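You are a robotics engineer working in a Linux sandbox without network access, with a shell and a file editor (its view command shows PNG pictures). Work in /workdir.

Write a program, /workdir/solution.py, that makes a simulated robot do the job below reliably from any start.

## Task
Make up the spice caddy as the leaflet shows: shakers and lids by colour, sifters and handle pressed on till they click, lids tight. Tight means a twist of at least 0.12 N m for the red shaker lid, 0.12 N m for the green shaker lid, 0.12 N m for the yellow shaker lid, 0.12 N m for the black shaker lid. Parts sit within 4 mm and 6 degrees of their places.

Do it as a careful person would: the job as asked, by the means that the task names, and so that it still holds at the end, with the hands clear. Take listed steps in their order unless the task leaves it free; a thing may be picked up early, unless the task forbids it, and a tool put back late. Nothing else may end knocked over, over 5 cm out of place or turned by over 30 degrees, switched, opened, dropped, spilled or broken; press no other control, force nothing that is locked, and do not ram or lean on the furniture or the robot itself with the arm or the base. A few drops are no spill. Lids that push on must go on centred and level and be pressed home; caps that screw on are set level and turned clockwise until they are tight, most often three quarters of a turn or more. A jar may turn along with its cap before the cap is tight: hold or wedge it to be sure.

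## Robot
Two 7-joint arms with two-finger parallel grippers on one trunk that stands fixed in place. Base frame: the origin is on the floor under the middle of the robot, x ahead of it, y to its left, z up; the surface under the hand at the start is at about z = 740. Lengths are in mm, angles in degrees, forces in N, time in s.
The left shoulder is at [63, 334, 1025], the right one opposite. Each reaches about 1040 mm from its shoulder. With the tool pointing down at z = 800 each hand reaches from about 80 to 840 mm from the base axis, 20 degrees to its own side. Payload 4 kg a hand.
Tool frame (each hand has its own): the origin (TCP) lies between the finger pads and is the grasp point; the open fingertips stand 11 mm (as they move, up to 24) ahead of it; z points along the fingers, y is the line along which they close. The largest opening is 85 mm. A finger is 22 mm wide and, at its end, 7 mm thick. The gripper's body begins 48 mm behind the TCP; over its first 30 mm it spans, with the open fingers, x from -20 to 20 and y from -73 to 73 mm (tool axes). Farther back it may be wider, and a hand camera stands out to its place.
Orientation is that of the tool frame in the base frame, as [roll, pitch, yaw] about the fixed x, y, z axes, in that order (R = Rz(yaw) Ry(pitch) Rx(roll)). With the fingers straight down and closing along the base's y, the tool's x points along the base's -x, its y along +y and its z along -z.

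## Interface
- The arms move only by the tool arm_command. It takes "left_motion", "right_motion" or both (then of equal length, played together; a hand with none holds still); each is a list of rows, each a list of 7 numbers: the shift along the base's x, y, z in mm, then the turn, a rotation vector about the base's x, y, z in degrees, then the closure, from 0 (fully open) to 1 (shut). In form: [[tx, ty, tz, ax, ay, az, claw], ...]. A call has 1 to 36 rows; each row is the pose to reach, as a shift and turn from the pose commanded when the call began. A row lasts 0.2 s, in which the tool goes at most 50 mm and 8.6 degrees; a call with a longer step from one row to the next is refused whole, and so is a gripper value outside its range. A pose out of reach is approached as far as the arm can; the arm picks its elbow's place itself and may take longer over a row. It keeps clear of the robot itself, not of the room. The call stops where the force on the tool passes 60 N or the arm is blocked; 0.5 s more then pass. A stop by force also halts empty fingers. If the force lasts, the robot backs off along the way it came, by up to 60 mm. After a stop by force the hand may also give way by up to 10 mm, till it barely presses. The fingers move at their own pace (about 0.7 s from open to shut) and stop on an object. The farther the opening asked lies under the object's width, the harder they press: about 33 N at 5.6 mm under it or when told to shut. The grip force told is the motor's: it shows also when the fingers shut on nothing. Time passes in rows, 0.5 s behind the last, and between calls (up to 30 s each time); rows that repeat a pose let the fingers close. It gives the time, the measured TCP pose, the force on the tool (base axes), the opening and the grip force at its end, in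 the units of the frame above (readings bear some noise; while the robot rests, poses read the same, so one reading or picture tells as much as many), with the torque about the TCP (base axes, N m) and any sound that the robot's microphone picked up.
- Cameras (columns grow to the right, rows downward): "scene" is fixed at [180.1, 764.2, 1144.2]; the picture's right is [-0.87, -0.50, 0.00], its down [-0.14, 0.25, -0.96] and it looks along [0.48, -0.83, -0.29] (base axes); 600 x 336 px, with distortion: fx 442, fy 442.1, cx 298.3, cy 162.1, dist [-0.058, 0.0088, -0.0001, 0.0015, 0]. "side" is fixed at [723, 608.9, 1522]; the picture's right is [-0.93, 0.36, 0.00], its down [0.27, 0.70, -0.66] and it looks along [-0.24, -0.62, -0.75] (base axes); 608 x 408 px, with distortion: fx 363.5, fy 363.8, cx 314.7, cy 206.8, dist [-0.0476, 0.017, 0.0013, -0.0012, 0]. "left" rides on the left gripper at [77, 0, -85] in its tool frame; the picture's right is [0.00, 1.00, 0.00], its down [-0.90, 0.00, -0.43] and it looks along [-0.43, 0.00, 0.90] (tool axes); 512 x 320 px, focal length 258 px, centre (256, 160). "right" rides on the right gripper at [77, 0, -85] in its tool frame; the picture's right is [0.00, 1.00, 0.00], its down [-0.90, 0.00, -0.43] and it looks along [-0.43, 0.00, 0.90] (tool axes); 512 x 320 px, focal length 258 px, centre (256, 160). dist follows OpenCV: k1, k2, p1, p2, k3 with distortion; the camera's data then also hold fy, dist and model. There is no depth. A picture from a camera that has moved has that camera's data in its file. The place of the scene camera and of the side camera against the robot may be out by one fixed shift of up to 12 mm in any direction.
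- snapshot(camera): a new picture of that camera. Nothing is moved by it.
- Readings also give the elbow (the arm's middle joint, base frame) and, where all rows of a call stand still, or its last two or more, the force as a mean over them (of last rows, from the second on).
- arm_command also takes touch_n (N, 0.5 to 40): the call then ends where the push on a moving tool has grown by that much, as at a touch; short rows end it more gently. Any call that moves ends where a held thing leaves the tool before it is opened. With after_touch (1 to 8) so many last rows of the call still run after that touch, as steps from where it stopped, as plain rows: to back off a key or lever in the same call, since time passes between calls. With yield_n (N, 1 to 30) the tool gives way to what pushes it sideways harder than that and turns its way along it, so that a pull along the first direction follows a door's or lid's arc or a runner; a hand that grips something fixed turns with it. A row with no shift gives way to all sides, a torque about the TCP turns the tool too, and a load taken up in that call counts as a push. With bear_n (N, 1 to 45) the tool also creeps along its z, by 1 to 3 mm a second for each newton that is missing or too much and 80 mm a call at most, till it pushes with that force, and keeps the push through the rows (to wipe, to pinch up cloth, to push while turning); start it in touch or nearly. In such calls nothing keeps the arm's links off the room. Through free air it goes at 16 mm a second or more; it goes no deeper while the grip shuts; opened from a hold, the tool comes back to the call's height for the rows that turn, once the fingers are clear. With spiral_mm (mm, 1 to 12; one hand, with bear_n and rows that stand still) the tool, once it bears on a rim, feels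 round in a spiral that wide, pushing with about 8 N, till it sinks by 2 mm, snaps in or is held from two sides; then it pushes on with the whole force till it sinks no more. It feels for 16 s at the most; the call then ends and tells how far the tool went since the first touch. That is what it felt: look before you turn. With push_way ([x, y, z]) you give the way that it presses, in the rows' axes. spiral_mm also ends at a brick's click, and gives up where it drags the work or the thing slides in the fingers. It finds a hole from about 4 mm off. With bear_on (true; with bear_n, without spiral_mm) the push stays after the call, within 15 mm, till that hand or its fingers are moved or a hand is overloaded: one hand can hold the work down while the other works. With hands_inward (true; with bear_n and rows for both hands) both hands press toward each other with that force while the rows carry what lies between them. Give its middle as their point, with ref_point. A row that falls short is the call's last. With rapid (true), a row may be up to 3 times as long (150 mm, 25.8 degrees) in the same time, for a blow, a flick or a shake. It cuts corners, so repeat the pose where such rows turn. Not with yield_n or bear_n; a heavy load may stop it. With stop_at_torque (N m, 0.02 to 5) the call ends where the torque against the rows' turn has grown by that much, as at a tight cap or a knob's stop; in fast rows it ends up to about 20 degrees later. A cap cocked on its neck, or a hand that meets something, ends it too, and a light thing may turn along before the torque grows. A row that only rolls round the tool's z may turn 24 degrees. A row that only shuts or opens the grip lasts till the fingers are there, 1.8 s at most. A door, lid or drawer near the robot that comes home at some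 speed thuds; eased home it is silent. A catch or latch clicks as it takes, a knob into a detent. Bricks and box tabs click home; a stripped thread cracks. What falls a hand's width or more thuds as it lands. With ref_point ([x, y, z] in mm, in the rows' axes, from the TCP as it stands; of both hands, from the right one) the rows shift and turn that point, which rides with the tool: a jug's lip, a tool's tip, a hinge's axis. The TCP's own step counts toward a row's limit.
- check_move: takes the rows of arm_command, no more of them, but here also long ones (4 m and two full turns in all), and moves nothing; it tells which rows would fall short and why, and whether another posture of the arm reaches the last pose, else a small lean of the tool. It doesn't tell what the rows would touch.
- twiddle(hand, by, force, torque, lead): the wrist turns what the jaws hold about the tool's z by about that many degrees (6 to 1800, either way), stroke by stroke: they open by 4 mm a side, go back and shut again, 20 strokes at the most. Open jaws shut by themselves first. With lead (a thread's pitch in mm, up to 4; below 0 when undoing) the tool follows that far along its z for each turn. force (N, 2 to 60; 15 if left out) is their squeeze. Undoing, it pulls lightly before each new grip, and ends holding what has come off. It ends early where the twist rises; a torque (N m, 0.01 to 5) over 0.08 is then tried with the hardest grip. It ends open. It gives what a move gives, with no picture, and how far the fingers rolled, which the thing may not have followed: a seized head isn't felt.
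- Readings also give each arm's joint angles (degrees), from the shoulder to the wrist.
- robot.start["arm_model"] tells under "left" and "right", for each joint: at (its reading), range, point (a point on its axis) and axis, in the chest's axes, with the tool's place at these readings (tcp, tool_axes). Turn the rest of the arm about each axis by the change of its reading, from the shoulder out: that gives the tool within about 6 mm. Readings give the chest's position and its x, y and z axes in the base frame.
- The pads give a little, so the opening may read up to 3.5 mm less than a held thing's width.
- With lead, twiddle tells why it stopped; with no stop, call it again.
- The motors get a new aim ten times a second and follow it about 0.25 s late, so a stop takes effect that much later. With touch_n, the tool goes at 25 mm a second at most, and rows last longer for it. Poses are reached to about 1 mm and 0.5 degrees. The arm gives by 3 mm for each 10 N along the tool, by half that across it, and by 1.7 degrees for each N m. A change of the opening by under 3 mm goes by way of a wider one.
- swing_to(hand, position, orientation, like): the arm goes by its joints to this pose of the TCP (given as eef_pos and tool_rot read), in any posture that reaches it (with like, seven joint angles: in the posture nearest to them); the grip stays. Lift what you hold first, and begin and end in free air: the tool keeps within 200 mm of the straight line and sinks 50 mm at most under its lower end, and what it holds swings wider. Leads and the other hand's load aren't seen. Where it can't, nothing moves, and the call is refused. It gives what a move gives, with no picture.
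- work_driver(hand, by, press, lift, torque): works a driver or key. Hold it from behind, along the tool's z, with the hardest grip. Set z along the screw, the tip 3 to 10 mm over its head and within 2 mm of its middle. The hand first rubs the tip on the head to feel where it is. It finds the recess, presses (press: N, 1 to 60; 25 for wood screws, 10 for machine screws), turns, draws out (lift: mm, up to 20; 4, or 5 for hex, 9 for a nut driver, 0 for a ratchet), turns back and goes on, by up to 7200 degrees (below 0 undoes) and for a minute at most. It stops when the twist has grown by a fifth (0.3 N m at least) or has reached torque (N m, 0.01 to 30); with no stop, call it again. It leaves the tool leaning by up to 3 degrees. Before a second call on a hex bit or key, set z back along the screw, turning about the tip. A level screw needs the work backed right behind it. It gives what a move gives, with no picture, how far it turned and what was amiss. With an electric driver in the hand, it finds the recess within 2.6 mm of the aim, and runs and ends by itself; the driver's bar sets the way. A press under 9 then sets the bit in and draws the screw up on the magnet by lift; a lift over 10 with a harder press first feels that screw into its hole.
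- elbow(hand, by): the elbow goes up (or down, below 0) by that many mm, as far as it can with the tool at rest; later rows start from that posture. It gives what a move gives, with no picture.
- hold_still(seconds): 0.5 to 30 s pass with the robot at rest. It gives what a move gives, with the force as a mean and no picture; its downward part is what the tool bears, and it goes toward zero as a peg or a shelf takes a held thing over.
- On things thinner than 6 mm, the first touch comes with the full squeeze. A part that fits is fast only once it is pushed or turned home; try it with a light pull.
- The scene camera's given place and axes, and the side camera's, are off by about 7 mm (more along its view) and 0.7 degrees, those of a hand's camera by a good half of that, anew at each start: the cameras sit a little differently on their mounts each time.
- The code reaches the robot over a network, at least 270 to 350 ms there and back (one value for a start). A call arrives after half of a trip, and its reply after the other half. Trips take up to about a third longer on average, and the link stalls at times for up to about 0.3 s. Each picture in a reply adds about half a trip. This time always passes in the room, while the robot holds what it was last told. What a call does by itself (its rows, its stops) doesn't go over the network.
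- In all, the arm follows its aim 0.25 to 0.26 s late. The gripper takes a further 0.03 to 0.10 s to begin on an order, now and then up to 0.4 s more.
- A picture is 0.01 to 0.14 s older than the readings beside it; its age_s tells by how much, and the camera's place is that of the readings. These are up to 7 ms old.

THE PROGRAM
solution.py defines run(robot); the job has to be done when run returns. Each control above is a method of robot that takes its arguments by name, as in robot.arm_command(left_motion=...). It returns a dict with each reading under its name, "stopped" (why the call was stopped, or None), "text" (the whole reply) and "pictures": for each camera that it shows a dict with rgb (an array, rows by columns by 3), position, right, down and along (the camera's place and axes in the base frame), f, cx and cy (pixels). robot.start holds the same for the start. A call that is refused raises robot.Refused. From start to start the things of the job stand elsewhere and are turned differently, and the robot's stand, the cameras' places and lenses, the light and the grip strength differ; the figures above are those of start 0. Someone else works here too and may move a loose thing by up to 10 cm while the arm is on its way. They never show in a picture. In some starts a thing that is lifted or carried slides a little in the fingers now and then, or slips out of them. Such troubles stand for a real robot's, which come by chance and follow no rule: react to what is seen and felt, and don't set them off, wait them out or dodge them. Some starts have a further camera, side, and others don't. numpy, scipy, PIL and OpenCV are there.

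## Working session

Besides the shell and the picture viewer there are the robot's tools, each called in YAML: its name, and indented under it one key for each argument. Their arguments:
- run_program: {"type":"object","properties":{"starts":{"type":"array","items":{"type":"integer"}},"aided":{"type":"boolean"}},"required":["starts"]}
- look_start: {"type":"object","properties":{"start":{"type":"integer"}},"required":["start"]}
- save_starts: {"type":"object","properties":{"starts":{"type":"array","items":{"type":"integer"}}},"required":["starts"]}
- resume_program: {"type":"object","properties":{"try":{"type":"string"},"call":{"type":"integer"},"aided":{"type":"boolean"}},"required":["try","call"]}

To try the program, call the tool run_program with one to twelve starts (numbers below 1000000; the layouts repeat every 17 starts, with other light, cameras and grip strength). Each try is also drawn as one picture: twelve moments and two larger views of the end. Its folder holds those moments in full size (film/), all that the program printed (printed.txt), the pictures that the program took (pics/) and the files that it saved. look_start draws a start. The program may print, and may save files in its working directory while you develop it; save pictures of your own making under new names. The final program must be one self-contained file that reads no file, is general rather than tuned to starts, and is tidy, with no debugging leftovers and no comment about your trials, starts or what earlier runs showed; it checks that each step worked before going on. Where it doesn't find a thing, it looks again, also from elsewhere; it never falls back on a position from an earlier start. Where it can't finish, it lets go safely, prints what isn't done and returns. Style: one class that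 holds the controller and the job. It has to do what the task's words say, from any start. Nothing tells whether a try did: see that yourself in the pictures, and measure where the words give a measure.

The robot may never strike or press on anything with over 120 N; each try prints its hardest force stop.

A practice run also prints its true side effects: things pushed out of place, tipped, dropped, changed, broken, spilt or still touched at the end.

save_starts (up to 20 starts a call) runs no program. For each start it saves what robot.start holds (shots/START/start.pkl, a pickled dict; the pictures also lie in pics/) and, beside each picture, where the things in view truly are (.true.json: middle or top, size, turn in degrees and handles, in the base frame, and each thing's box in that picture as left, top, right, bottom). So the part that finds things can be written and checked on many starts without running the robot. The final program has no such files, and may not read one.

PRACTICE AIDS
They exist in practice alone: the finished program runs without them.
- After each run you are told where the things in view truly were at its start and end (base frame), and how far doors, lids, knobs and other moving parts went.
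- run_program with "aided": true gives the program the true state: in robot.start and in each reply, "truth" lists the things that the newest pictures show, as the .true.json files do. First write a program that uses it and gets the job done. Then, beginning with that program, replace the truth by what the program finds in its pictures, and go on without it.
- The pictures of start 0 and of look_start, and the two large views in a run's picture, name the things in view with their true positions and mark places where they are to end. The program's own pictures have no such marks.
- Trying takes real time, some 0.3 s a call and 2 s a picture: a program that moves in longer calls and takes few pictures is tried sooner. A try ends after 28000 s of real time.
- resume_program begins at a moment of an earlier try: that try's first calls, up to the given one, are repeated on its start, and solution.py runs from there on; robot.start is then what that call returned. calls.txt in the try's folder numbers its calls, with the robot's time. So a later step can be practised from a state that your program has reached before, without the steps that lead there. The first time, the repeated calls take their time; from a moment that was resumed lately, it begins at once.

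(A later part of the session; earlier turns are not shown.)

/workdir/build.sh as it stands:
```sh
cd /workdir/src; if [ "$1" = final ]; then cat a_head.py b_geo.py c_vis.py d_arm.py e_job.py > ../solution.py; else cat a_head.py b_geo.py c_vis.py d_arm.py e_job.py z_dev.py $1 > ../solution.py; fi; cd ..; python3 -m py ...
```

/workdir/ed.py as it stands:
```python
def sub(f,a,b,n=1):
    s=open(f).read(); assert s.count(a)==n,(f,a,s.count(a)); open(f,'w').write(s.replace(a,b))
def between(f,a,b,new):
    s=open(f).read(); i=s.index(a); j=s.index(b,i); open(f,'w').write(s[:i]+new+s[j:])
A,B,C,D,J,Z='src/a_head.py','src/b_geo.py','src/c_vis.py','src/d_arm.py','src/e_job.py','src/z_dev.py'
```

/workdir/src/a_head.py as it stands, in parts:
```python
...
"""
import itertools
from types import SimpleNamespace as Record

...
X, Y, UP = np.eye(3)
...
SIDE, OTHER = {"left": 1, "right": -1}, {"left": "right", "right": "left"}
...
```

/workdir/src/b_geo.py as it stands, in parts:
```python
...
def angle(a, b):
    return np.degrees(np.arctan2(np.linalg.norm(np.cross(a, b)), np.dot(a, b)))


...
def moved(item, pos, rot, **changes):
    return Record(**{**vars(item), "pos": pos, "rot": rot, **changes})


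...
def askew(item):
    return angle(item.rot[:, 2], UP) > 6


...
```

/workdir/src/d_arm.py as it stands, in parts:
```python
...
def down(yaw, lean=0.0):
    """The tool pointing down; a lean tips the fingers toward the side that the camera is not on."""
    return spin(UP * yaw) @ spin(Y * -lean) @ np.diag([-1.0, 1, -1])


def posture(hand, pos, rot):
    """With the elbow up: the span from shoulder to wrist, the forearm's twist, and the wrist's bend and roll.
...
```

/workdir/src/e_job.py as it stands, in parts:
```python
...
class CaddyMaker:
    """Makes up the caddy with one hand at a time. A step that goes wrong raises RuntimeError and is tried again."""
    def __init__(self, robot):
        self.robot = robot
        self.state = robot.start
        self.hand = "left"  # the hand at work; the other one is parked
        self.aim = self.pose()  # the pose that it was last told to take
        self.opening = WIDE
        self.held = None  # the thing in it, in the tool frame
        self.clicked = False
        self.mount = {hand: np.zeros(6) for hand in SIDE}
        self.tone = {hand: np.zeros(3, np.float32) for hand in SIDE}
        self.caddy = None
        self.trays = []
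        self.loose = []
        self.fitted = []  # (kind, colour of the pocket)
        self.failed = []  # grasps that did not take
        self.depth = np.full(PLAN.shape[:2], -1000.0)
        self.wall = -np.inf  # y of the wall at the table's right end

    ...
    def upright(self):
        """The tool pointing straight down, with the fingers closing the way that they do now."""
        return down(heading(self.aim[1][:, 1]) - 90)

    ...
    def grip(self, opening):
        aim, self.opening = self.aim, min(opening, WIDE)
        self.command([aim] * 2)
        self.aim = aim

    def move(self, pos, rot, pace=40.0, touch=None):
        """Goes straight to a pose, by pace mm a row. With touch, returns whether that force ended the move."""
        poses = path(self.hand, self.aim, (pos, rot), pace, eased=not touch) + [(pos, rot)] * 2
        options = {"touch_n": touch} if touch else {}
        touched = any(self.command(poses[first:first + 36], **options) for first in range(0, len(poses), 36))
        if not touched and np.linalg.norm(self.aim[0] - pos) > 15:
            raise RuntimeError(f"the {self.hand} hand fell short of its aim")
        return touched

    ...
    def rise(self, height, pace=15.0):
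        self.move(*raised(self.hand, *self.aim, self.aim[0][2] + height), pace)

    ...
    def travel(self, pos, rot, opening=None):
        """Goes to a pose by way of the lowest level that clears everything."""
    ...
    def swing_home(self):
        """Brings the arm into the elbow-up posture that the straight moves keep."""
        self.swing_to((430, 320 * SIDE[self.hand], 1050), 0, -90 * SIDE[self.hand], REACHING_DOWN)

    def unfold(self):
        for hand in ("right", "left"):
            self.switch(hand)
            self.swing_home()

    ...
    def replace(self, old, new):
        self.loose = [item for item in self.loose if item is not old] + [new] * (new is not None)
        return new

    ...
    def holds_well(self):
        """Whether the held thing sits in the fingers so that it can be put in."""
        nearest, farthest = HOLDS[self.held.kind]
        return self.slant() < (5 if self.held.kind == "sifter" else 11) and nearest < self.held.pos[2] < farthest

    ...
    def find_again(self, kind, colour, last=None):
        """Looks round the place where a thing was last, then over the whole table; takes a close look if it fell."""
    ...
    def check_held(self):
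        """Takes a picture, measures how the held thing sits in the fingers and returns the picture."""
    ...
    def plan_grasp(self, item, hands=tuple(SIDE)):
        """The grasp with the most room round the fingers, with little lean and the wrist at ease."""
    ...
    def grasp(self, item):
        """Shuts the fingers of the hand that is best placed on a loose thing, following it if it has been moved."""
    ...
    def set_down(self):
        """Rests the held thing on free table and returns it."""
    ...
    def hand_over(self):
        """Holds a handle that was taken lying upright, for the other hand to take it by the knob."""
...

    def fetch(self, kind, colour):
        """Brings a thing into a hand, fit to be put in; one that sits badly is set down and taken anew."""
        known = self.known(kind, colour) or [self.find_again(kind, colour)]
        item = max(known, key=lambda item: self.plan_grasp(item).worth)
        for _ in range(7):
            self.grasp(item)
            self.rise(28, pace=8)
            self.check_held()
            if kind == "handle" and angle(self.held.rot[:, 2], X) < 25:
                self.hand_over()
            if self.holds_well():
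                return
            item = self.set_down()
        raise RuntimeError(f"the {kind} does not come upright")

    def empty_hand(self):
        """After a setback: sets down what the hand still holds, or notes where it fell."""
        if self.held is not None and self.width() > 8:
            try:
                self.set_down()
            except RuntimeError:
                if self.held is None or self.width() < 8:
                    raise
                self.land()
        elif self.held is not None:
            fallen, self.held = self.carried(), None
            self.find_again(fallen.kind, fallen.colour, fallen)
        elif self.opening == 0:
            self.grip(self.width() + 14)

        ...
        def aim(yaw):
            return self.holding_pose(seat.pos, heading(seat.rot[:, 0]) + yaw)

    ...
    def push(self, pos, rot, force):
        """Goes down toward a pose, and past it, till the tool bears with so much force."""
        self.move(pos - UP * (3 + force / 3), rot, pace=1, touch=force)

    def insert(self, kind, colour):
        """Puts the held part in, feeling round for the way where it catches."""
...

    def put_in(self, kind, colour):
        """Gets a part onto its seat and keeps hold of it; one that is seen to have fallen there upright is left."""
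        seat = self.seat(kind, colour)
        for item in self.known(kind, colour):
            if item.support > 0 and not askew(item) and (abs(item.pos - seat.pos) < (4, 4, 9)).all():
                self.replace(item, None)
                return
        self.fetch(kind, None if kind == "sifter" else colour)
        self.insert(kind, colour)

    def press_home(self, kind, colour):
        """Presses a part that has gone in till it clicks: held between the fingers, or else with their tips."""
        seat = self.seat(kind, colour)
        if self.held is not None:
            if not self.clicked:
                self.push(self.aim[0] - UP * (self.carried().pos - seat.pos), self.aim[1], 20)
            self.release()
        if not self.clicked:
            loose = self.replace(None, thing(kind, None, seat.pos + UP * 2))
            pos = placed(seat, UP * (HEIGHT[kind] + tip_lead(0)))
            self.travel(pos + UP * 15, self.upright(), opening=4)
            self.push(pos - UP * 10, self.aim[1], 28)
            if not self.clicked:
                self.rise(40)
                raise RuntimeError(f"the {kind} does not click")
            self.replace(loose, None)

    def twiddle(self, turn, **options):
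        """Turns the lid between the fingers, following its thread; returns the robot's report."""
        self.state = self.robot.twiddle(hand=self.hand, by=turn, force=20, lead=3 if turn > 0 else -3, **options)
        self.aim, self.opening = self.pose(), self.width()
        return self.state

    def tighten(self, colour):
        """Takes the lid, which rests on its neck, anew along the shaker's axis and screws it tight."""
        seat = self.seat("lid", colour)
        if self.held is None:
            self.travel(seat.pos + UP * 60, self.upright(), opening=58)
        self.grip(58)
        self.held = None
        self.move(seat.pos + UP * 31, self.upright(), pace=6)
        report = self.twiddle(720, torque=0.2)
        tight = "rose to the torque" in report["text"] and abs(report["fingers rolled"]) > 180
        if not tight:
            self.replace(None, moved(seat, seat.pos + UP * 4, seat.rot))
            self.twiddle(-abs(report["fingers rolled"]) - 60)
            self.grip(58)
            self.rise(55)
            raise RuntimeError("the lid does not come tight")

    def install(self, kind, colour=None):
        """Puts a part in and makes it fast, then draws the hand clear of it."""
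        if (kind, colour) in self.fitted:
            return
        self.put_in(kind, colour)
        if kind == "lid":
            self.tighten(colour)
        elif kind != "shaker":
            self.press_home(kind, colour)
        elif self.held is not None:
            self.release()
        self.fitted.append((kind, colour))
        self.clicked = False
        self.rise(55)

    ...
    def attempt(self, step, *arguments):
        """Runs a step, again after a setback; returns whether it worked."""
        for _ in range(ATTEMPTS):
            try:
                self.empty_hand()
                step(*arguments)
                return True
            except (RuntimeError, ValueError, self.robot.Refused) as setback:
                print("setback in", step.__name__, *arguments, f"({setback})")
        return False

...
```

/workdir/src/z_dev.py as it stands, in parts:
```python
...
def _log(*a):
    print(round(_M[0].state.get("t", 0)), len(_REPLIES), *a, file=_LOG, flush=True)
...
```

```bash
cd /workdir && cp -r src src_v5 && python3 - <<'EOF'
from ed import *
between(J, '    def put_in(self', '    def press_home(', '''    def put_in(self, kind, colour):
        """Gets a part onto its seat and keeps hold of it; one that is known to be there already is left."""
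        seat = self.seat(kind, colour)
        known = self.known(kind, colour) or [self.find_again(kind, None if kind == "sifter" else colour)]
        for item in known:
            level = angle(item.rot[:, 2], UP) < 20 if kind == "lid" else not askew(item)
            if item.support > 0 and level and (abs(item.pos - seat.pos) < (4, 4, 9)).all():
                self.replace(item, None)
                return
        self.fetch(max(known, key=lambda item: self.plan_grasp(item).worth))
        self.insert(kind, colour)

''')
between(J, '    def fetch(self', '    def empty_hand(', '''    def fetch(self, item):
        """Brings a thing into a hand, fit to be put in; one that sits badly is set down and taken anew."""
        for _ in range(7):
            self.grasp(item)
            self.rise(28, pace=8)
            self.check_held()
            if item.kind == "handle" and angle(self.held.rot[:, 2], X) < 25:
                self.hand_over()
            if self.holds_well():
                return
            item = self.set_down()
        raise RuntimeError(f"the {item.kind} does not come upright")

''')
between(J, '    def tighten(self', '    def install(', '''    def tighten(self, colour):
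        """Takes the lid, which rests on its neck, anew along the shaker's axis and screws it tight.

        One that sticks early, or does not catch, is backed off and set on its neck again.
        """
        seat, rot = self.seat("lid", colour), self.upright()
        lid = self.replace(None, moved(seat, seat.pos + UP * 4, seat.rot, support=1.0))
        if self.held is None:
            rot = down(90 * SIDE[self.hand])
            self.travel(seat.pos + UP * 60, rot, opening=58)
        self.grip(58)
        self.held = None
        self.move(seat.pos + UP * 31, rot, pace=6)
        report = self.twiddle(720, torque=0.2)
        if "rose to the torque" not in report["text"] or abs(report["fingers rolled"]) < 180:
            self.twiddle(-450)
            self.push(seat.pos + UP * 31, self.upright(), 5)
            self.grip(58)
            self.move(self.aim[0], rot)
            self.rise(55)
            self.find_again("lid", colour, lid)
            raise RuntimeError("the lid does not come tight")
        self.replace(lid, None)

''')
sub(J, '''        if not touched and np.linalg.norm(self.aim[0] - pos) > 15:
''', '''        if not touched and np.linalg.norm(self.aim[0] - pos) > 15:
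            self.cramped = True
''')
sub(J, '''        self.clicked = False
        self.mount =''', '''        self.clicked = False
        self.cramped = False  # the arm has come into a posture in which it falls short
        self.mount =''')
sub(J, '''    def unfold(self):''', '''    def unbend(self):
        """After a move that fell short: lifts the empty hand clear and brings the arm back into its posture."""
        if self.cramped:
            with contextlib.suppress(RuntimeError):
                self.rise(max(1000 - self.aim[0][2], 0))
            if self.aim[0][2] > 950:
                self.swing_home()
            self.cramped = False

    def unfold(self):''')
sub(J, '''                self.empty_hand()
''', '''                self.empty_hand()
                self.unbend()
''')
sub(A, 'import itertools\n', 'import contextlib\nimport itertools\n')
EOF
cat > src/o_flip.py <<'EOF'
_OPT.update(skip=[5, 6, 9, 10, 13, 14, 15])
_tw = CaddyMaker.twiddle; _N = [0]
def _twiddle(s, turn, **o):
    if turn > 0: _N[0] += 1
    if turn > 0 and _N[0] in (1, 3):
        turn = (720, 150, 60)[(int(s.caddy.pos[1]) + _N[0]) % 3]
        r = dict(_tw(s, turn, **o)); r["text"] = ""; return r
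    r = _tw(s, turn, **o); _log("TW", r["text"][-100:].replace("\n", "|")); return r
CaddyMaker.twiddle = _twiddle
EOF
sh build.sh o_flip.py; ls resume.txt; cat src/c_vis.py
```

```text
1723 solution.py


# ---------------------------------------------------------------- outlines

def caddy_outline():
    parts = [rectangle(89.8, 89.8, CADDY_HEIGHT, 16), rectangle(6.2, 6.2, CADDY_HEIGHT, 3)]
    for x, y in POCKETS.values():
        parts.append(rectangle(24.2, 24.2, CADDY_HEIGHT, 8, (x, y)))
        parts.append(rectangle(6.55, 24.05, CADDY_HEIGHT, 6, (np.sign(x) * 80.6, y)))
    return joined(parts)


def shaker_outline(eye):
    """The silhouette of the spice, and the label and its lettering on each face that the eye sees."""
    parts = []
    low, high = SPICE_SPAN
    for quarter in range(4):
        face = spin(UP * 90 * quarter)
        x, y, z = eye @ face
        lines = []
        if (x > 21) != (z > high):
            steep = z - high > 2 * (23 - x) > 0
            lines.append(line((23.2, 0, 56.7) if steep else (20.9, 0, high), Y * 15.5, 9))
        if (x > 21) != (z < low):
            lines.append(line((20.9, 0, low), Y * 14, 6))
        if (x > 21) != (y > 21):
            lines.append(line((19.2, 19.2, 21), UP * 11, 4))
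        if unit((x - 23, y, z - 45))[0] > 0.2:
            lines += [line((23.2, 0, level), Y * 15.5, 6) for level in (33.9, 41.2, 47.8, 56.7)]
            lines += [line((23.2, side, 45.3), UP * 10, 5) for side in (-17.8, 17.8)]
        parts += [(points @ face.T, tangents @ face.T) for points, tangents in lines]
    return joined(parts)


def turned_outline(kind, eye):
    """The silhouette and the sharp rims of a turned part, as far as the eye sees them."""
    radii, heights = PROFILE[kind].T
    length = np.r_[0, np.cumsum(np.hypot(np.diff(radii), np.diff(heights)))]
    along = np.arange(1.5, length[-1] - 1, 0.25)
    r, z = (ndimage.gaussian_filter1d(np.interp(along, length, v), 5, mode="nearest") for v in (radii, heights))
    outward, upward = unit(np.c_[np.gradient(z), -np.gradient(r)]).T
    grazing = (outward * r + upward * (z - eye[2])) / np.maximum(outward * np.hypot(*eye[:2]), 1e-6)
    seen = abs(grazing) < 1
    parts = []
    for side in (-1, 1):
        a = np.radians(heading(eye)) + side * np.arccos(grazing[seen])
        out = np.c_[np.cos(a), np.sin(a), 0 * a]
        points = out * r[seen, None] + UP * z[seen, None]
        normals = out * outward[seen, None] + UP * upward[seen, None]
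        rays = unit(points - eye)
        walked = np.cumsum(np.linalg.norm(np.diff(rays, axis=0, prepend=rays[:1]), axis=1))
        evenly = np.unique((walked * np.linalg.norm(eye) // 3), return_index=True)[1][1:]
        parts.append((points[evenly], unit(np.cross(normals, rays))[evenly]))
    rims = (0, 2) if kind == "handle" else (0, -1)
    parts += [circle(radii[i], heights[i], int(2 * radii[i])) for i in rims]
    parts += [circle(radii[0] - CAP_WALL, 0, 36)] * (kind in CAPS and bool(eye[2] < 0))
    points, tangents = joined(parts)
    rays = points[:, None] + unit(eye - points)[:, None] * np.arange(2, 130, 2.0)[:, None]
    inside = np.hypot(rays[..., 0], rays[..., 1]) < np.interp(rays[..., 2], heights, radii, 0, 0) - 0.4
    free = ~inside.any(1)
    return points[free], tangents[free]


def outline(item, eye):
    """Edge points and their tangents in the thing's own frame; eye is given in that frame too."""
    if item.kind == "caddy":
        return caddy_outline()
    if item.kind == "tray":
        return rectangle(*np.subtract(TRAY_HALVES[item.colour], 1), TRAY_RIM - 2, 20)
    if item.kind == "shaker":
        return shaker_outline(eye)
    return turned_outline(item.kind, eye)


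# ---------------------------------------------------------------- pictures

def project(view, points):
    local = (points - view.pos) @ view.axes
    return local[..., :2] / np.maximum(local[..., 2:], 1) * view.f + view.centre


def sample(image, pixels, how=cv2.INTER_LINEAR):
    pixels = np.atleast_2d(pixels[..., 0]).astype(np.float32), np.atleast_2d(pixels[..., 1]).astype(np.float32)
    return cv2.remap(image, *pixels, how)


def blot(mask, view, points):
    if ((points - view.pos) @ view.axes[:, 2]).min() > 5:
        cv2.fillConvexPoly(mask, cv2.convexHull(project(view, points).round().astype(np.int32)), 0)


def mounted(view, mount):
    """The view with its camera at the given place on the hand: a shift and a turn from the nominal one."""
    pos = view.tcp + view.tool @ (CAMERA_PLACE + mount[:3])
    return Record(**{**vars(view), "pos": pos, "axes": view.tool @ spin(mount[3:]) @ CAMERA_AXES})


def make_view(picture, tcp, tool, opening, mount):
    """A hand camera's picture with its pose, its colours, the run of its edges and a mask against the fingers."""
    image = cv2.GaussianBlur(picture["rgb"].astype(np.float32), (0, 0), 0.7)
    log = np.log(image + 6)
    tones = np.dstack([log[..., 0] - log[..., 1], log[..., 1] - log[..., 2], log.mean(2)])
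    gain = 32 / (image.mean(2, keepdims=True) + 30)
    dx, dy = (gain * cv2.Sobel(image, cv2.CV_32F, *order) for order in ((1, 0), (0, 1)))
    grain = np.dstack([(dx * dx - dy * dy).sum(2), 2 * (dx * dy).sum(2)])
    grain /= (dx * dx + dy * dy).sum(2, keepdims=True) + 250
    view = mounted(Record(tcp=tcp, tool=tool, image=image, tones=tones, grain=grain, f=picture["f"],
                          centre=np.array([picture["cx"], picture["cy"]]),
                          clear=np.ones(image.shape[:2], np.uint8)), mount)
    half, tip = opening / 2, tip_lead(opening)
    for side in (-1, 1):
        blot(view.clear, view, tcp + lattice((-13, 13), side * (half + np.r_[-1, 16]), (tip + 2, tip - 40)) @ tool.T)
        blot(view.clear, view, tcp + lattice((-21, 21), side * (half + np.r_[0, 36]), (tip - 34, -45)) @ tool.T)
    return view


def plan_points(z):
    return np.dstack([PLAN, np.full(PLAN.shape[:2], z)])


def table_tone(views):
    """The table's colour as a camera shows it: the commonest warm tone under it."""
    points = plan_points(TABLE)[60:260:3, 100:-100:3]
    tones = np.concatenate([sample(v.tones, project(v, points))[sample(v.clear, project(v, points), 0) > 0]
                            for v in views])
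    warm = tones[tones[:, 1] > np.percentile(tones[:, 1], 60) - 0.1]
    return np.median(warm, 0).astype(np.float32)


def likeness(view, shade):
    """How well each pixel matches a shade, from 0 to 1; "spot" is for small dark holes, "ridge" for thin bright rims."""
    if shade in ("spot", "ridge"):
        how = cv2.MORPH_BLACKHAT if shade == "spot" else cv2.MORPH_TOPHAT
        return np.clip(3 * cv2.morphologyEx(view.tones[..., 2], how, np.ones((9, 9), np.uint8)), 0, 1)
    mean, spread = np.float32(SHADES[shade])
    match = np.exp(-0.5 * (((view.tones - mean) / spread) ** 2).sum(2))
    return match / (match + likeness(view, "table") + 0.15) if shade == "wood" else match


def plan_layers(views, shade, z):
    """Each view's likeness laid on the level plane at z, and how well that view sees each cell."""
    points = plan_points(z)
    layers, weights = [], []
    for view in views:
        pixels = project(view, points)
        layers.append(sample(likeness(view, shade), pixels))
        ray = points - view.pos
        weights.append(sample(view.clear, pixels, cv2.INTER_NEAREST) * (ray[..., 2] ** 2 / (ray ** 2).sum(2)) ** 2)
    return np.array(layers), np.array(weights)


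def pattern(item):
    """A thing's look from above, as level sets of points in its frame: (shade, points, weight)."""
    def rings(z, *radii):
        return np.concatenate([circle(r, z, int(r) + 4)[0] for r in radii])

    colour = item.colour
    if item.kind == "caddy":
        marks = [(c, lattice(np.sign(x) * np.array([78, 83]), y + np.arange(-18, 19, 6), [CADDY_HEIGHT]), 0.2)
                 for c, (x, y) in POCKETS.items()]
        return marks + [("wood", lattice(np.arange(-80, 81, 10), (-15, 15), [CADDY_HEIGHT]), 0.2)]
    if item.kind == "tray":
        half = np.array(TRAY_HALVES[colour])
        inside, rim, outside = (rectangle(*half + step, 10, 20)[0] for step in (-14, -3, 3))
        return [("steel", inside, 0.3), ("table", rim, -0.8), ("table", outside, 0.8)]
    spice = f"{colour} spice"
    if item.kind == "shaker" and lies(item):
        def patch(across, along):
            top = unit(item.rot[2] * (1, 1, 0))
            return lattice([22], across, along) @ [top, np.cross(top, UP), UP]

        return [(spice, patch((-12, 0, 12), (10, 18, 26)), 0.7), (spice, patch((-40, 40), (10, 26)), -0.4),
                (colour, patch((-12, -4, 4, 12), (37, 53)), 0.6), (colour, patch((-12, 0, 12), (18, 75)), -0.4)]
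    if item.kind == "shaker":
        return [(spice, rings(SPICE_SPAN[1], 4, 10, 16), 0.9), (spice, rings(SPICE_SPAN[1], 34), -0.5),
                (colour, rings(45, 22, 25), 0.4), (colour, rings(45, 40), -0.4)]
    if item.kind in CAPS and askew(item):
        half = HEIGHT[item.kind] / 2
        inside, around = rings(half, 4, 10, 15), circle(36, 0, 30)[0] @ item.rot + UP * half
        if item.kind == "lid":
            return [(colour, inside, 1), (colour, around, -0.6)]
        if lies(item):
            return [("steel", inside, 0.8), ("steel", around, -0.7), ("ridge", rings(0, 18), 0.3)]
        return [("steel", inside, 0.45), ("steel", around, -0.3), ("ridge", rings(0, 18), 0.45)]
    if item.kind == "sifter":
        return [("white", rings(11, 5, 15, 16), 0.4), ("spot", rings(11, 1, 9, 10, 11), 1.5),
                ("spot", rings(11, 15), -1)]
    if item.kind == "lid":
        return [(colour, rings(25, 6, 14, 20), 1), (colour, rings(25, 28, 34), -0.7)]
    if lies(item):
        shaft = np.arange(26, 140, 5)
        return [("wood", lattice([0], (-5, 0, 5), shaft), 1), ("wood", lattice([0], (-19, 19), shaft), -0.5)]
    return [("wood", rings(z, *radii), weight) for z in (45, 85, 125) for radii, weight in (((2, 5), 0.33), ((26,), -0.2))]


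def resemblance(views, item):
    """How well the colours at a thing's place match its pattern."""
    total = 0.0
    for shade, points, weight in pattern(item):
        pixels = [project(view, placed(item, points)) for view in views]
        values = np.concatenate([sample(likeness(v, shade), p)[sample(v.clear, p, cv2.INTER_NEAREST) > 0]
                                 for v, p in zip(views, pixels)])
        total += weight * values.sum() / max(len(values), 3)
    return total


def candidates(views, item, yaws, allowed, count):
    """The thing at those places and turns on the plan where its pattern matches best."""
    parts = [(shade, placed(item, points), weight) for shade, points, weight in pattern(item)]
    maps = {}
    for shade, z in {(shade, round(points[0, 2])) for shade, points, _ in parts}:
        layers, weights = plan_layers(views, shade, z)
        maps[shade, z] = np.float32((layers * weights).sum(0) / (weights.sum(0) + 0.02))
    scores = np.zeros((len(yaws), *allowed.shape), np.float32)
    for score, yaw in zip(scores, yaws):
        for shade, points, weight in parts:
            cells = np.round((points @ spin(UP * yaw).T)[:, :2] / CELL).astype(int)
            reach = abs(cells).max()
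            kernel = np.zeros((2 * reach + 1,) * 2, np.float32)
            np.add.at(kernel, tuple((cells + reach).T), weight / len(cells))
            score += cv2.filter2D(maps[shade, round(points[0, 2])], -1, kernel, borderType=cv2.BORDER_CONSTANT)
    best = scores.max(0) * allowed
    peaks = np.argwhere((best == ndimage.maximum_filter(best, 11)) & (best > 0.15))
    found = []
    for i, j in sorted(peaks, key=lambda peak: -best[tuple(peak)])[:count]:
        turn = spin(UP * yaws[scores[:, i, j].argmax()])
        found.append(moved(item, turn @ item.pos + [*PLAN[i, j], 0], turn @ item.rot))
    return found


def edge_offsets(view, pixels, tangents, reach):
    """Along each point's normal: how far off the picture's edge lies, and how clear it is."""
    normals = tangents[:, ::-1] * (-1, 1)
    steps = np.arange(-reach - 1.5, reach + 1.51, 0.5)
    lines = pixels[:, None] + steps[:, None] * normals[:, None]
    profile = sum(sample(view.image, lines + k * tangents[:, None]) for k in (-1, 0, 1)) / 3
    slope = np.linalg.norm(profile[:, 2:] - profile[:, :-2], axis=2) * 130 / (profile[:, 1:-1].mean(2) + 30)
    before, here, after, steps = slope[:, :-2], slope[:, 1:-1], slope[:, 2:], steps[2:-2]
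    peak = (here >= after) & (here > before)
    pick = np.arange(len(lines)), np.argmax(peak * np.sqrt(here) * np.exp(-0.7 * (steps / reach) ** 2), 1)
    bend = np.minimum(before[pick] - 2 * here[pick] + after[pick], -1e-6)
    offsets = steps[pick[1]] + 0.25 * np.clip((before[pick] - after[pick]) / bend, -2, 2)
    usable = sample(view.clear, lines, cv2.INTER_NEAREST).min(1) > 0
    return normals, offsets, peak[pick] * np.clip((here[pick] - 2) / 8, 0, 1), usable


def fit(views, item, spread, reach, axes=np.eye(3), pivot=None, mount=None):
    """Lays a thing's outline on the edges in the views and returns the thing as it fits.

    The thing may shift along and turn about the given axes, each by about its spread.
    With a mount, the camera's place on the hand is fitted as well. The result tells how many whole
    outlines' worth the views have shown, and its support is the share of that which lies on an edge.
    """
    pivot = item.pos if pivot is None else pivot
    spread = np.maximum(spread if mount is None else [*spread, 8, 8, 12, 1, 1, 1], 1e-3)

    def posed(x):
        turn = spin(axes @ x[3:6])
        return moved(item, pivot + turn @ (item.pos - pivot) + axes @ x[:3], turn @ item.rot)

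    def traced(view, x, points):
        return project(view if mount is None else mounted(view, mount + x[6:]), placed(posed(x), points))

    x = np.zeros(len(spread))
    for width in np.geomspace(reach, 1.5, 7):
        rows, count = [], 0
        for view in views:
            now = posed(x)
            points, tangents = outline(item, (view.pos - now.pos) @ now.rot)
            pixels = traced(view, x, points)
            normals, offsets, clarity, usable = edge_offsets(
                view, pixels, unit(traced(view, x, points + 0.1 * tangents) - pixels), width)
            slopes = np.stack([((traced(view, x + step, points) - pixels) * normals).sum(1) / 0.05
                               for step in np.eye(len(x)) * 0.05], 1)
            rows.append((slopes[usable], offsets[usable], clarity[usable]))
            count += len(points)
        slopes, offsets, clarity = joined(rows)
        step = np.zeros(len(x))
        for share in (0.6, 0.3, 0.2, 0.2):
            weights = clarity / (1 + ((offsets - slopes @ step) / max(share * width, 0.35)) ** 2)
            step = np.linalg.solve(slopes.T @ (slopes * weights[:, None]) + np.diag(spread ** -2.0),
                                   slopes.T @ (weights * offsets) - x / spread ** 2)
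        x = x + step
    found = posed(x)
    found.support = (clarity * (abs(offsets - slopes @ step) < 0.8)).sum() / max(len(offsets), 30)
    found.shown = len(views) * len(offsets) / count
    found.mount = None if mount is None else mount + x[6:]
    return found


def seeing(views, item):
    """Those of the views that show the thing's middle."""
    return [v for v in views if sample(v.clear, project(v, middle(item)), cv2.INTER_NEAREST).any()]


def masked(views, blockers):
    """The views without the pixels that the given things cover."""
    views = [Record(**{**vars(view), "clear": view.clear.copy()}) for view in views]
    for view in views:
        for blocker in blockers:
            blot(view.clear, view, hull(blocker))
    return views


def sweep(views, poses, shifts):
    """Tries a thing in each of its poses at each shift; returns it where most of its outline runs along edges."""
    scores = np.zeros((len(poses), len(shifts)))
    for score, item in zip(scores, poses):
        count = 30
        for view in views:
            points, tangents = outline(item, (view.pos - item.pos) @ item.rot)
            run = project(view, placed(item, points + tangents)) - project(view, placed(item, points))
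            doubled = 2 * np.arctan2(run[:, 1], run[:, 0])
            pixels = project(view, placed(item, points) + shifts[:, None])
            usable = sample(view.clear, pixels, cv2.INTER_NEAREST)
            score -= ((sample(view.grain, pixels) * np.c_[np.cos(doubled), np.sin(doubled)]).sum(2) * usable).sum(1)
            count = count + usable.sum(1)
        score /= count
    pose, shift = np.unravel_index(scores.argmax(), scores.shape)
    return moved(poses[pose], poses[pose].pos + shifts[shift], poses[pose].rot)


def rated(views, item):
    return moved(item, item.pos, item.rot, rating=item.support * np.sqrt(max(resemblance(views, item), 0)))


def settle(views, guess, doubt, rise=0.3, blockers=()):
    """Fits and rates a thing at rest whose place is in doubt by so much, and its height by rise."""
    views = masked(seeing(views, guess), blockers)
    if not views:
        return moved(guess, guess.pos, guess.rot, support=0.0, rating=0.0)
    steps = np.linspace(-doubt, doubt, 2 * int(doubt / 1.2) + 1)
    shifts, yaws, spread = lattice(steps, steps, [0]), [0], (3, 3, rise, 0, 0, 0)
    if guess.kind in ("caddy", "tray"):
        yaws, spread = np.arange(-4, 5) * doubt / 10, (3, 3, 0, 0, 0, 2)
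    elif guess.kind == "handle" and lies(guess):
        yaws, spread = range(-9, 10, 3), (4, 4, 2 * rise, 2.5 * rise, 2.5 * rise, 3)
        shifts = lattice(2.5 * steps, steps, [0]) @ spin(UP * heading(guess.rot[:, 2])).T
    elif guess.kind == "handle":
        spread = (3, 3, max(rise, 1), 1, 1, 0)
    elif askew(guess):
        yaws, spread = range(-20, 21, 4), (3, 3, max(rise, 1), 1.5, 1.5, 4)
    elif guess.kind == "shaker":
        yaws, spread = range(-45, 45, 5), (3, 3, rise, 0, 0, 4)
    start = sweep(views, [turned(guess, UP * yaw, middle(guess)) for yaw in yaws], shifts)
    return rated(views, fit(views, start, spread, 4.0, pivot=middle(start)))


def search(views, kind, colour, allowed, level=TABLE, count=3):
    """Likely things of one kind that stand at a level within the allowed cells of the plan, the best first.

    The handle may also lie.
    """
    yaws = {"caddy": range(0, 360, 5), "tray": range(0, 180, 3)}.get(kind, [0])
    foot = level + {"caddy": 0, "tray": 0, "handle": 7}.get(kind, 2)
    guesses = candidates(views, thing(kind, colour, (0, 0, foot)), yaws, allowed, count)
    if kind == "handle":
        lying = thing(kind, colour, (-HEIGHT[kind] / 2, 0, level + 19), spin(Y * 90))
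        for guess in candidates(views, lying, range(0, 180, 6), allowed, count):
            guesses += [guess, turned(guess, UP * 180, placed(guess, UP * (HEIGHT[kind] / 2 + 10)))]
    doubt = 3.0 if kind == "tray" else 10.0
    return sorted((settle(views, guess, doubt, rise=2.0) for guess in guesses), key=lambda found: -found.rating)


def search_fallen(views, kind, colour, allowed, level, count=3):
    """Likely shakers or caps that have come to rest any way up."""
    if kind == "shaker":
        lying = thing(kind, colour, (-HEIGHT[kind] / 2, 0, level + 27), spin(Y * 90))
        guesses = candidates(views, lying, range(0, 360, 10), allowed, count)
        guesses += candidates(views, thing(kind, colour, (0, 0, level)), [0], allowed, 1)
        tips, rolls = lattice((-12, 0, 12), range(-36, 37, 12), [0]), range(0, 90, 10)
    else:
        inverted = thing(kind, colour, (0, 0, level + HEIGHT[kind] + 4), spin(Y * 180))
        on_edge = thing(kind, colour, (-HEIGHT[kind] / 2, 0, level + RADIUS[kind] + 2), spin(Y * 90))
        guesses = candidates(views, inverted, [0], allowed, count)
        guesses += candidates(views, on_edge, range(0, 180, 15), allowed, count - 1)
        tips, rolls = lattice(*[range(-90, 91, 15)] * 2, [0]), [0]
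    turns = [rotvec(spin(tip) @ spin(UP * roll)) for tip in tips if np.linalg.norm(tip) < 96 for roll in rolls]
    steps = np.arange(-10.5, 11, 1.5)
    found = []
    for guess in guesses:
        near = sorted(seeing(views, guess), key=lambda view: np.linalg.norm(view.pos - guess.pos))[:3]
        if not near:
            continue
        lengthwise = np.arange(-36, 37, 1.5) if kind == "shaker" and lies(guess) else steps
        shifts = lattice(lengthwise, steps, [0]) @ spin(UP * heading(guess.rot[:, 2])).T
        item = sweep(near, [rested(turned(guess, guess.rot @ turn, middle(guess)), level + 1) for turn in turns], shifts)
        for _ in range(2):
            item = fit(near, item, (3, 3, 3, 5, 5, 5), 4.0, pivot=middle(item))
        if kind in CAPS:
            flat = sweep(near, [rested(laid_flat(item), level)], shifts)
            flat = fit(near, flat, (3, 3, 0.5, 0, 0, 5), 4.0, pivot=middle(flat))
            item = flat if flat.support > item.support - 0.08 else item
        found.append(rated(near, right_way_up(near, item)))
    return [item for item in found if askew(item)]


def right_way_up(views, item):
    """A cap, turned over if need be, so that its mouth is the end where a bright rim runs round a dark inside."""
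    rims = []
    for view in views if item.kind in CAPS else []:
        facing = unit(view.pos - middle(item)) @ item.rot[:, 2]
        rim, inside = (project(view, placed(item, circle(RADIUS[item.kind] - r, HEIGHT[item.kind] * (facing > 0), 36)[0]))
                       for r in (1.3, 5))
        contrast = (sample(view.tones, rim) - sample(view.tones, inside))[..., 2][sample(view.clear, rim, 0) > 0]
        if len(contrast) > 12:
            rims.append((abs(facing), facing > 0, np.median(contrast)))
    if not rims:
        return item
    _, top_seen, contrast = max(rims)
    return turned(item, item.rot[:, 0] * 180, middle(item)) if top_seen == (contrast > MOUTH[item.kind]) else item


def with_block(views, tray):
    """The long tray, turned so that its block is at the end where the views show wood."""
    def wood(turn):
        top = placed(turn, lattice((-14, 14), np.array([-14, 14]) - BLOCK_PLACE, [BLOCK_HEIGHT]))
        return sum((sample(likeness(v, "wood"), project(v, top)) * sample(v.clear, project(v, top))).sum() for v in views)

    return max(tray, turned(tray, UP * 180, tray.pos), key=wood)


def in_hand(view, guess):
    """Fits and rates a held thing; it is taken to have slid or pivoted between the pads only if that fits better."""
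    _, closing, along = view.tool.T
    pinch = view.tcp + along * np.clip((middle(guess) - view.tcp) @ along, 0, 18 if guess.kind in CAPS else 0)
    shifts = lattice(np.arange(-6, 6.1, 0.75), [0], np.arange(-18, 27.1, 0.75)) @ view.tool.T
    best = fit([view], guess, (0.3, 0.6, 0.1, 0.1, 0.1, 0.2), 3.0, view.tool, pinch)
    for pitches, give in (([0], 0.2), (range(-12, 13, 3), 1.0)):
        start = sweep([view], [turned(guess, closing * pitch, pinch) for pitch in pitches], shifts)
        found = fit([view], start, (1.5, 0.6, 1.0, 0.2, give, 0.2), 4.0, view.tool, pinch)
        best = found if found.support > max(best.support + 0.12, 0.5) else best
    return rated([view], best)


def footprint(item, margin):
    """The cells of the plan under a thing, with a margin round it."""
    mask = np.zeros(PLAN.shape[:2], np.uint8)
    cells = ((hull(item)[:, :2] - PLAN[0, 0]) / CELL).round().astype(np.int32)
    cv2.fillConvexPoly(mask, cv2.convexHull(cells[:, ::-1].copy()), 1)
    return cv2.distanceTransform(1 - mask, cv2.DIST_L2, 5) * CELL <= margin


def surroundings(views, known):
    """For each cell of the plan: how deep it lies in what stands round the work; below 0 on free table."""
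    layers, weights = plan_layers(views, "table", TABLE)
    bare = ndimage.binary_opening((layers * (weights > 0.02)).max(0) > 0.25, iterations=3)
    for item in known:
        bare |= footprint(item, 14)
    core = ndimage.distance_transform_edt(~bare) * CELL > 40
    free = ndimage.distance_transform_edt(~core) * CELL > 40
    labels, _ = ndimage.label(free)
    free = ndimage.binary_fill_holes(labels == np.bincount(labels[free]).argmax())
    return (ndimage.distance_transform_edt(~free) - ndimage.distance_transform_edt(free)) * CELLls: cannot access 'resume.txt': No such file or directory
```

run_program:
  starts: [68,77,83]
  aided: true

```text
start 68: the program ran to its end; ended at 728 s after 230 calls; force stops 0; side effects: none; picture: runs/018_start68/film.png
truly, at the start (base frame, mm): spice caddy middle [655.0, -46.0, 757.0], turned -85.0 degrees; paprika shaker middle [687.0, 126.0, 788.0], turned -116.0 degrees; oregano shaker middle [604.0, 231.0, 788.0], turned -91.0 degrees; garlic shaker middle [507.0, 224.0, 784.0], turned 86.0 degrees; pepper shaker middle [713.0, 365.0, 784.0], turned -168.0 degrees; white sifter middle [467.0, -159.0, 745.0], turned 53.0 degrees; red shaker lid middle [685.0, -352.0, 756.0], turned 90.0 degrees; white sifter middle [504.0, -276.0, 745.0], turned 70.0 degrees; green shaker lid middle [685.0, -232.0, 756.0], turned 90.0 degrees; white sifter middle [600.0, -350.0, 749.0], turned 90.0 degrees; yellow shaker lid middle [685.0, -412.0, 756.0], turned 90.0 degrees; white sifter middle [600.0, -410.0, 749.0], turned 90.0 degrees; black shaker lid middle [685.0, -292.0, 756.0], turned 90.0 degrees; caddy handle middle [645.0, -465.0, 819.0], turned 90.0 degrees; lid tray middle [645.0, -350.0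, 754.0], turned -90.0 degrees; shaker tray middle [654.0, 186.0, 746.0], turned -87.0 degrees
truly, at the end (base frame, mm): spice caddy middle [439.0, -7.0, 757.0], turned -86.0 degrees; paprika shaker middle [390.0, 35.0, 792.0], turned -86.0 degrees; oregano shaker middle [397.0, -55.0, 792.0], turned -85.0 degrees; garlic shaker middle [507.0, 224.0, 784.0], turned 86.0 degrees; pepper shaker middle [713.0, 365.0, 784.0], turned -168.0 degrees; white sifter middle [467.0, -159.0, 745.0], turned 53.0 degrees; red shaker lid middle [390.0, 35.0, 831.0], turned 176.0 degrees; white sifter middle [397.0, -55.0, 834.0], turned 120.0 degrees; green shaker lid middle [397.0, -55.0, 831.0], turned 138.0 degrees; white sifter middle [390.0, 35.0, 834.0], turned 106.0 degrees; yellow shaker lid middle [685.0, -412.0, 756.0], turned 90.0 degrees; white sifter middle [600.0, -410.0, 749.0], turned 90.0 degrees; black shaker lid middle [685.0, -292.0, 756.0], turned 90.0 degrees; caddy handle middle [645.0, -465.0, 819.0], turned 90.0 degrees; lid tray middle [645.0, -350.0, 754.0], turned -90.0 degrees
setback in install lid red (the right hand fell short of its aim)
setback in install lid red (the right hand fell short of its aim)
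setback in install lid green (the lid does not come tight)
fitted 6 t 727.5 calls 231 real 835

start 77: the program ran to its end; ended at 657 s after 230 calls; force stops 0; side effects: none; picture: runs/018_start77/film.png
truly, at the start (base frame, mm): spice caddy middle [647.0, 29.0, 757.0], turned -94.0 degrees; paprika shaker middle [692.0, 262.0, 788.0], turned 101.0 degrees; oregano shaker middle [618.0, 327.0, 788.0], turned -76.0 degrees; garlic shaker middle [597.0, 252.0, 788.0], turned -88.0 degrees; pepper shaker middle [811.0, 291.0, 784.0], turned -139.0 degrees; white sifter middle [469.0, -91.0, 745.0], turned 61.0 degrees; red shaker lid middle [685.0, -252.0, 756.0], turned 90.0 degrees; white sifter middle [502.0, -170.0, 745.0], turned 128.0 degrees; green shaker lid middle [685.0, -132.0, 756.0], turned 90.0 degrees; white sifter middle [529.0, -246.0, 745.0], turned -136.0 degrees; yellow shaker lid middle [685.0, -312.0, 756.0], turned 90.0 degrees; white sifter middle [600.0, -310.0, 749.0], turned 90.0 degrees; black shaker lid middle [685.0, -192.0, 756.0], turned 90.0 degrees; caddy handle middle [645.0, -365.0, 819.0], turned 90.0 degrees; shaker tray middle [645.0, 300.0, 746.0], turned -90.0 degrees; lid tray middle [645.0, -250.0, 754.0], turned -90.0 degrees
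truly, at the end (base frame, mm): spice caddy middle [488.0, 67.0, 757.0], turned -98.0 degrees; paprika shaker middle [448.0, 120.0, 792.0], turned 81.0 degrees; oregano shaker middle [436.0, 27.0, 792.0], turned -11.0 degrees; garlic shaker middle [597.0, 252.0, 788.0], turned -88.0 degrees; pepper shaker middle [811.0, 291.0, 784.0], turned -139.0 degrees; white sifter middle [436.0, 27.0, 834.0], turned 66.0 degrees; red shaker lid middle [448.0, 120.0, 831.0], turned 157.0 degrees; white sifter middle [502.0, -170.0, 745.0], turned 128.0 degrees; green shaker lid middle [436.0, 27.0, 831.0], turned -90.0 degrees; white sifter middle [448.0, 120.0, 834.0], turned -160.0 degrees; yellow shaker lid middle [685.0, -312.0, 756.0], turned 90.0 degrees; white sifter middle [600.0, -310.0, 749.0], turned 90.0 degrees; black shaker lid middle [685.0, -192.0, 756.0], turned 90.0 degrees; caddy handle middle [645.0, -365.0, 819.0], turned 90.0 degrees; lid tray middle [645.0, -250.0, 754.0], turned -90.0 degrees; shaker tray middle [645.0, 300.0, 746.0], turned -90.0 degrees
setback in install lid red (the right hand fell short of its aim)
setback in install lid green (the right hand fell short of its aim)
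fitted 6 t 657.2 calls 231 real 773

start 83: the program ran to its end; ended at 668 s after 240 calls; force stops 0; side effects: none; picture: runs/018_start83/film.png
truly, at the start (base frame, mm): spice caddy middle [604.0, 10.0, 757.0], turned -99.0 degrees; paprika shaker middle [640.0, 207.0, 788.0], turned 56.0 degrees; oregano shaker middle [473.0, 248.0, 784.0], turned -35.0 degrees; garlic shaker middle [555.0, 209.0, 788.0], turned -89.0 degrees; pepper shaker middle [655.0, 322.0, 788.0], turned -63.0 degrees; white sifter middle [550.0, -180.0, 749.0], turned 90.0 degrees; red shaker lid middle [635.0, -302.0, 756.0], turned 90.0 degrees; white sifter middle [550.0, -240.0, 749.0], turned 90.0 degrees; green shaker lid middle [663.0, -225.0, 756.0], turned -96.0 degrees; white sifter middle [550.0, -300.0, 749.0], turned 90.0 degrees; yellow shaker lid middle [658.0, -389.0, 756.0], turned -120.0 degrees; white sifter middle [561.0, -355.0, 749.0], turned -99.0 degrees; black shaker lid middle [756.0, -243.0, 752.0], turned -46.0 degrees; caddy handle middle [595.0, -415.0, 819.0], turned 90.0 degrees; lid tray middle [595.0, -300.0, 754.0], turned -90.0 degrees; shaker tray middle [604.0, 256.0, 746.0], turned -91.0 degrees
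truly, at the end (base frame, mm): spice caddy middle [535.0, 10.0, 757.0], turned -102.0 degrees; paprika shaker middle [499.0, 64.0, 792.0], turned 77.0 degrees; oregano shaker middle [480.0, -26.0, 792.0], turned -15.0 degrees; garlic shaker middle [555.0, 209.0, 788.0], turned -89.0 degrees; pepper shaker middle [655.0, 322.0, 788.0], turned -63.0 degrees; white sifter middle [550.0, -180.0, 749.0], turned 90.0 degrees; red shaker lid middle [499.0, 64.0, 831.0], turned -50.0 degrees; white sifter middle [499.0, 64.0, 834.0], turned 17.0 degrees; green shaker lid middle [480.0, -26.0, 831.0], turned 92.0 degrees; white sifter middle [480.0, -26.0, 834.0], turned 164.0 degrees; yellow shaker lid middle [658.0, -389.0, 756.0], turned -120.0 degrees; white sifter middle [561.0, -355.0, 749.0], turned -99.0 degrees; black shaker lid middle [756.0, -243.0, 752.0], turned -46.0 degrees; caddy handle middle [595.0, -415.0, 819.0], turned 90.0 degrees; lid tray middle [595.0, -300.0, 754.0], turned -90.0 degrees; shaker tray middle [604.0, 256.0, 746.0], turned -91.0 degrees
setback in install lid red (the right hand fell short of its aim)
setback in install lid red (the right hand fell short of its aim)
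setback in install lid red (the right hand fell short of its aim)
setback in install lid red (the right hand fell short of its aim)
setback in install lid green (the lid does not come tight)
fitted 6 t 667.5 calls 241 real 751
```

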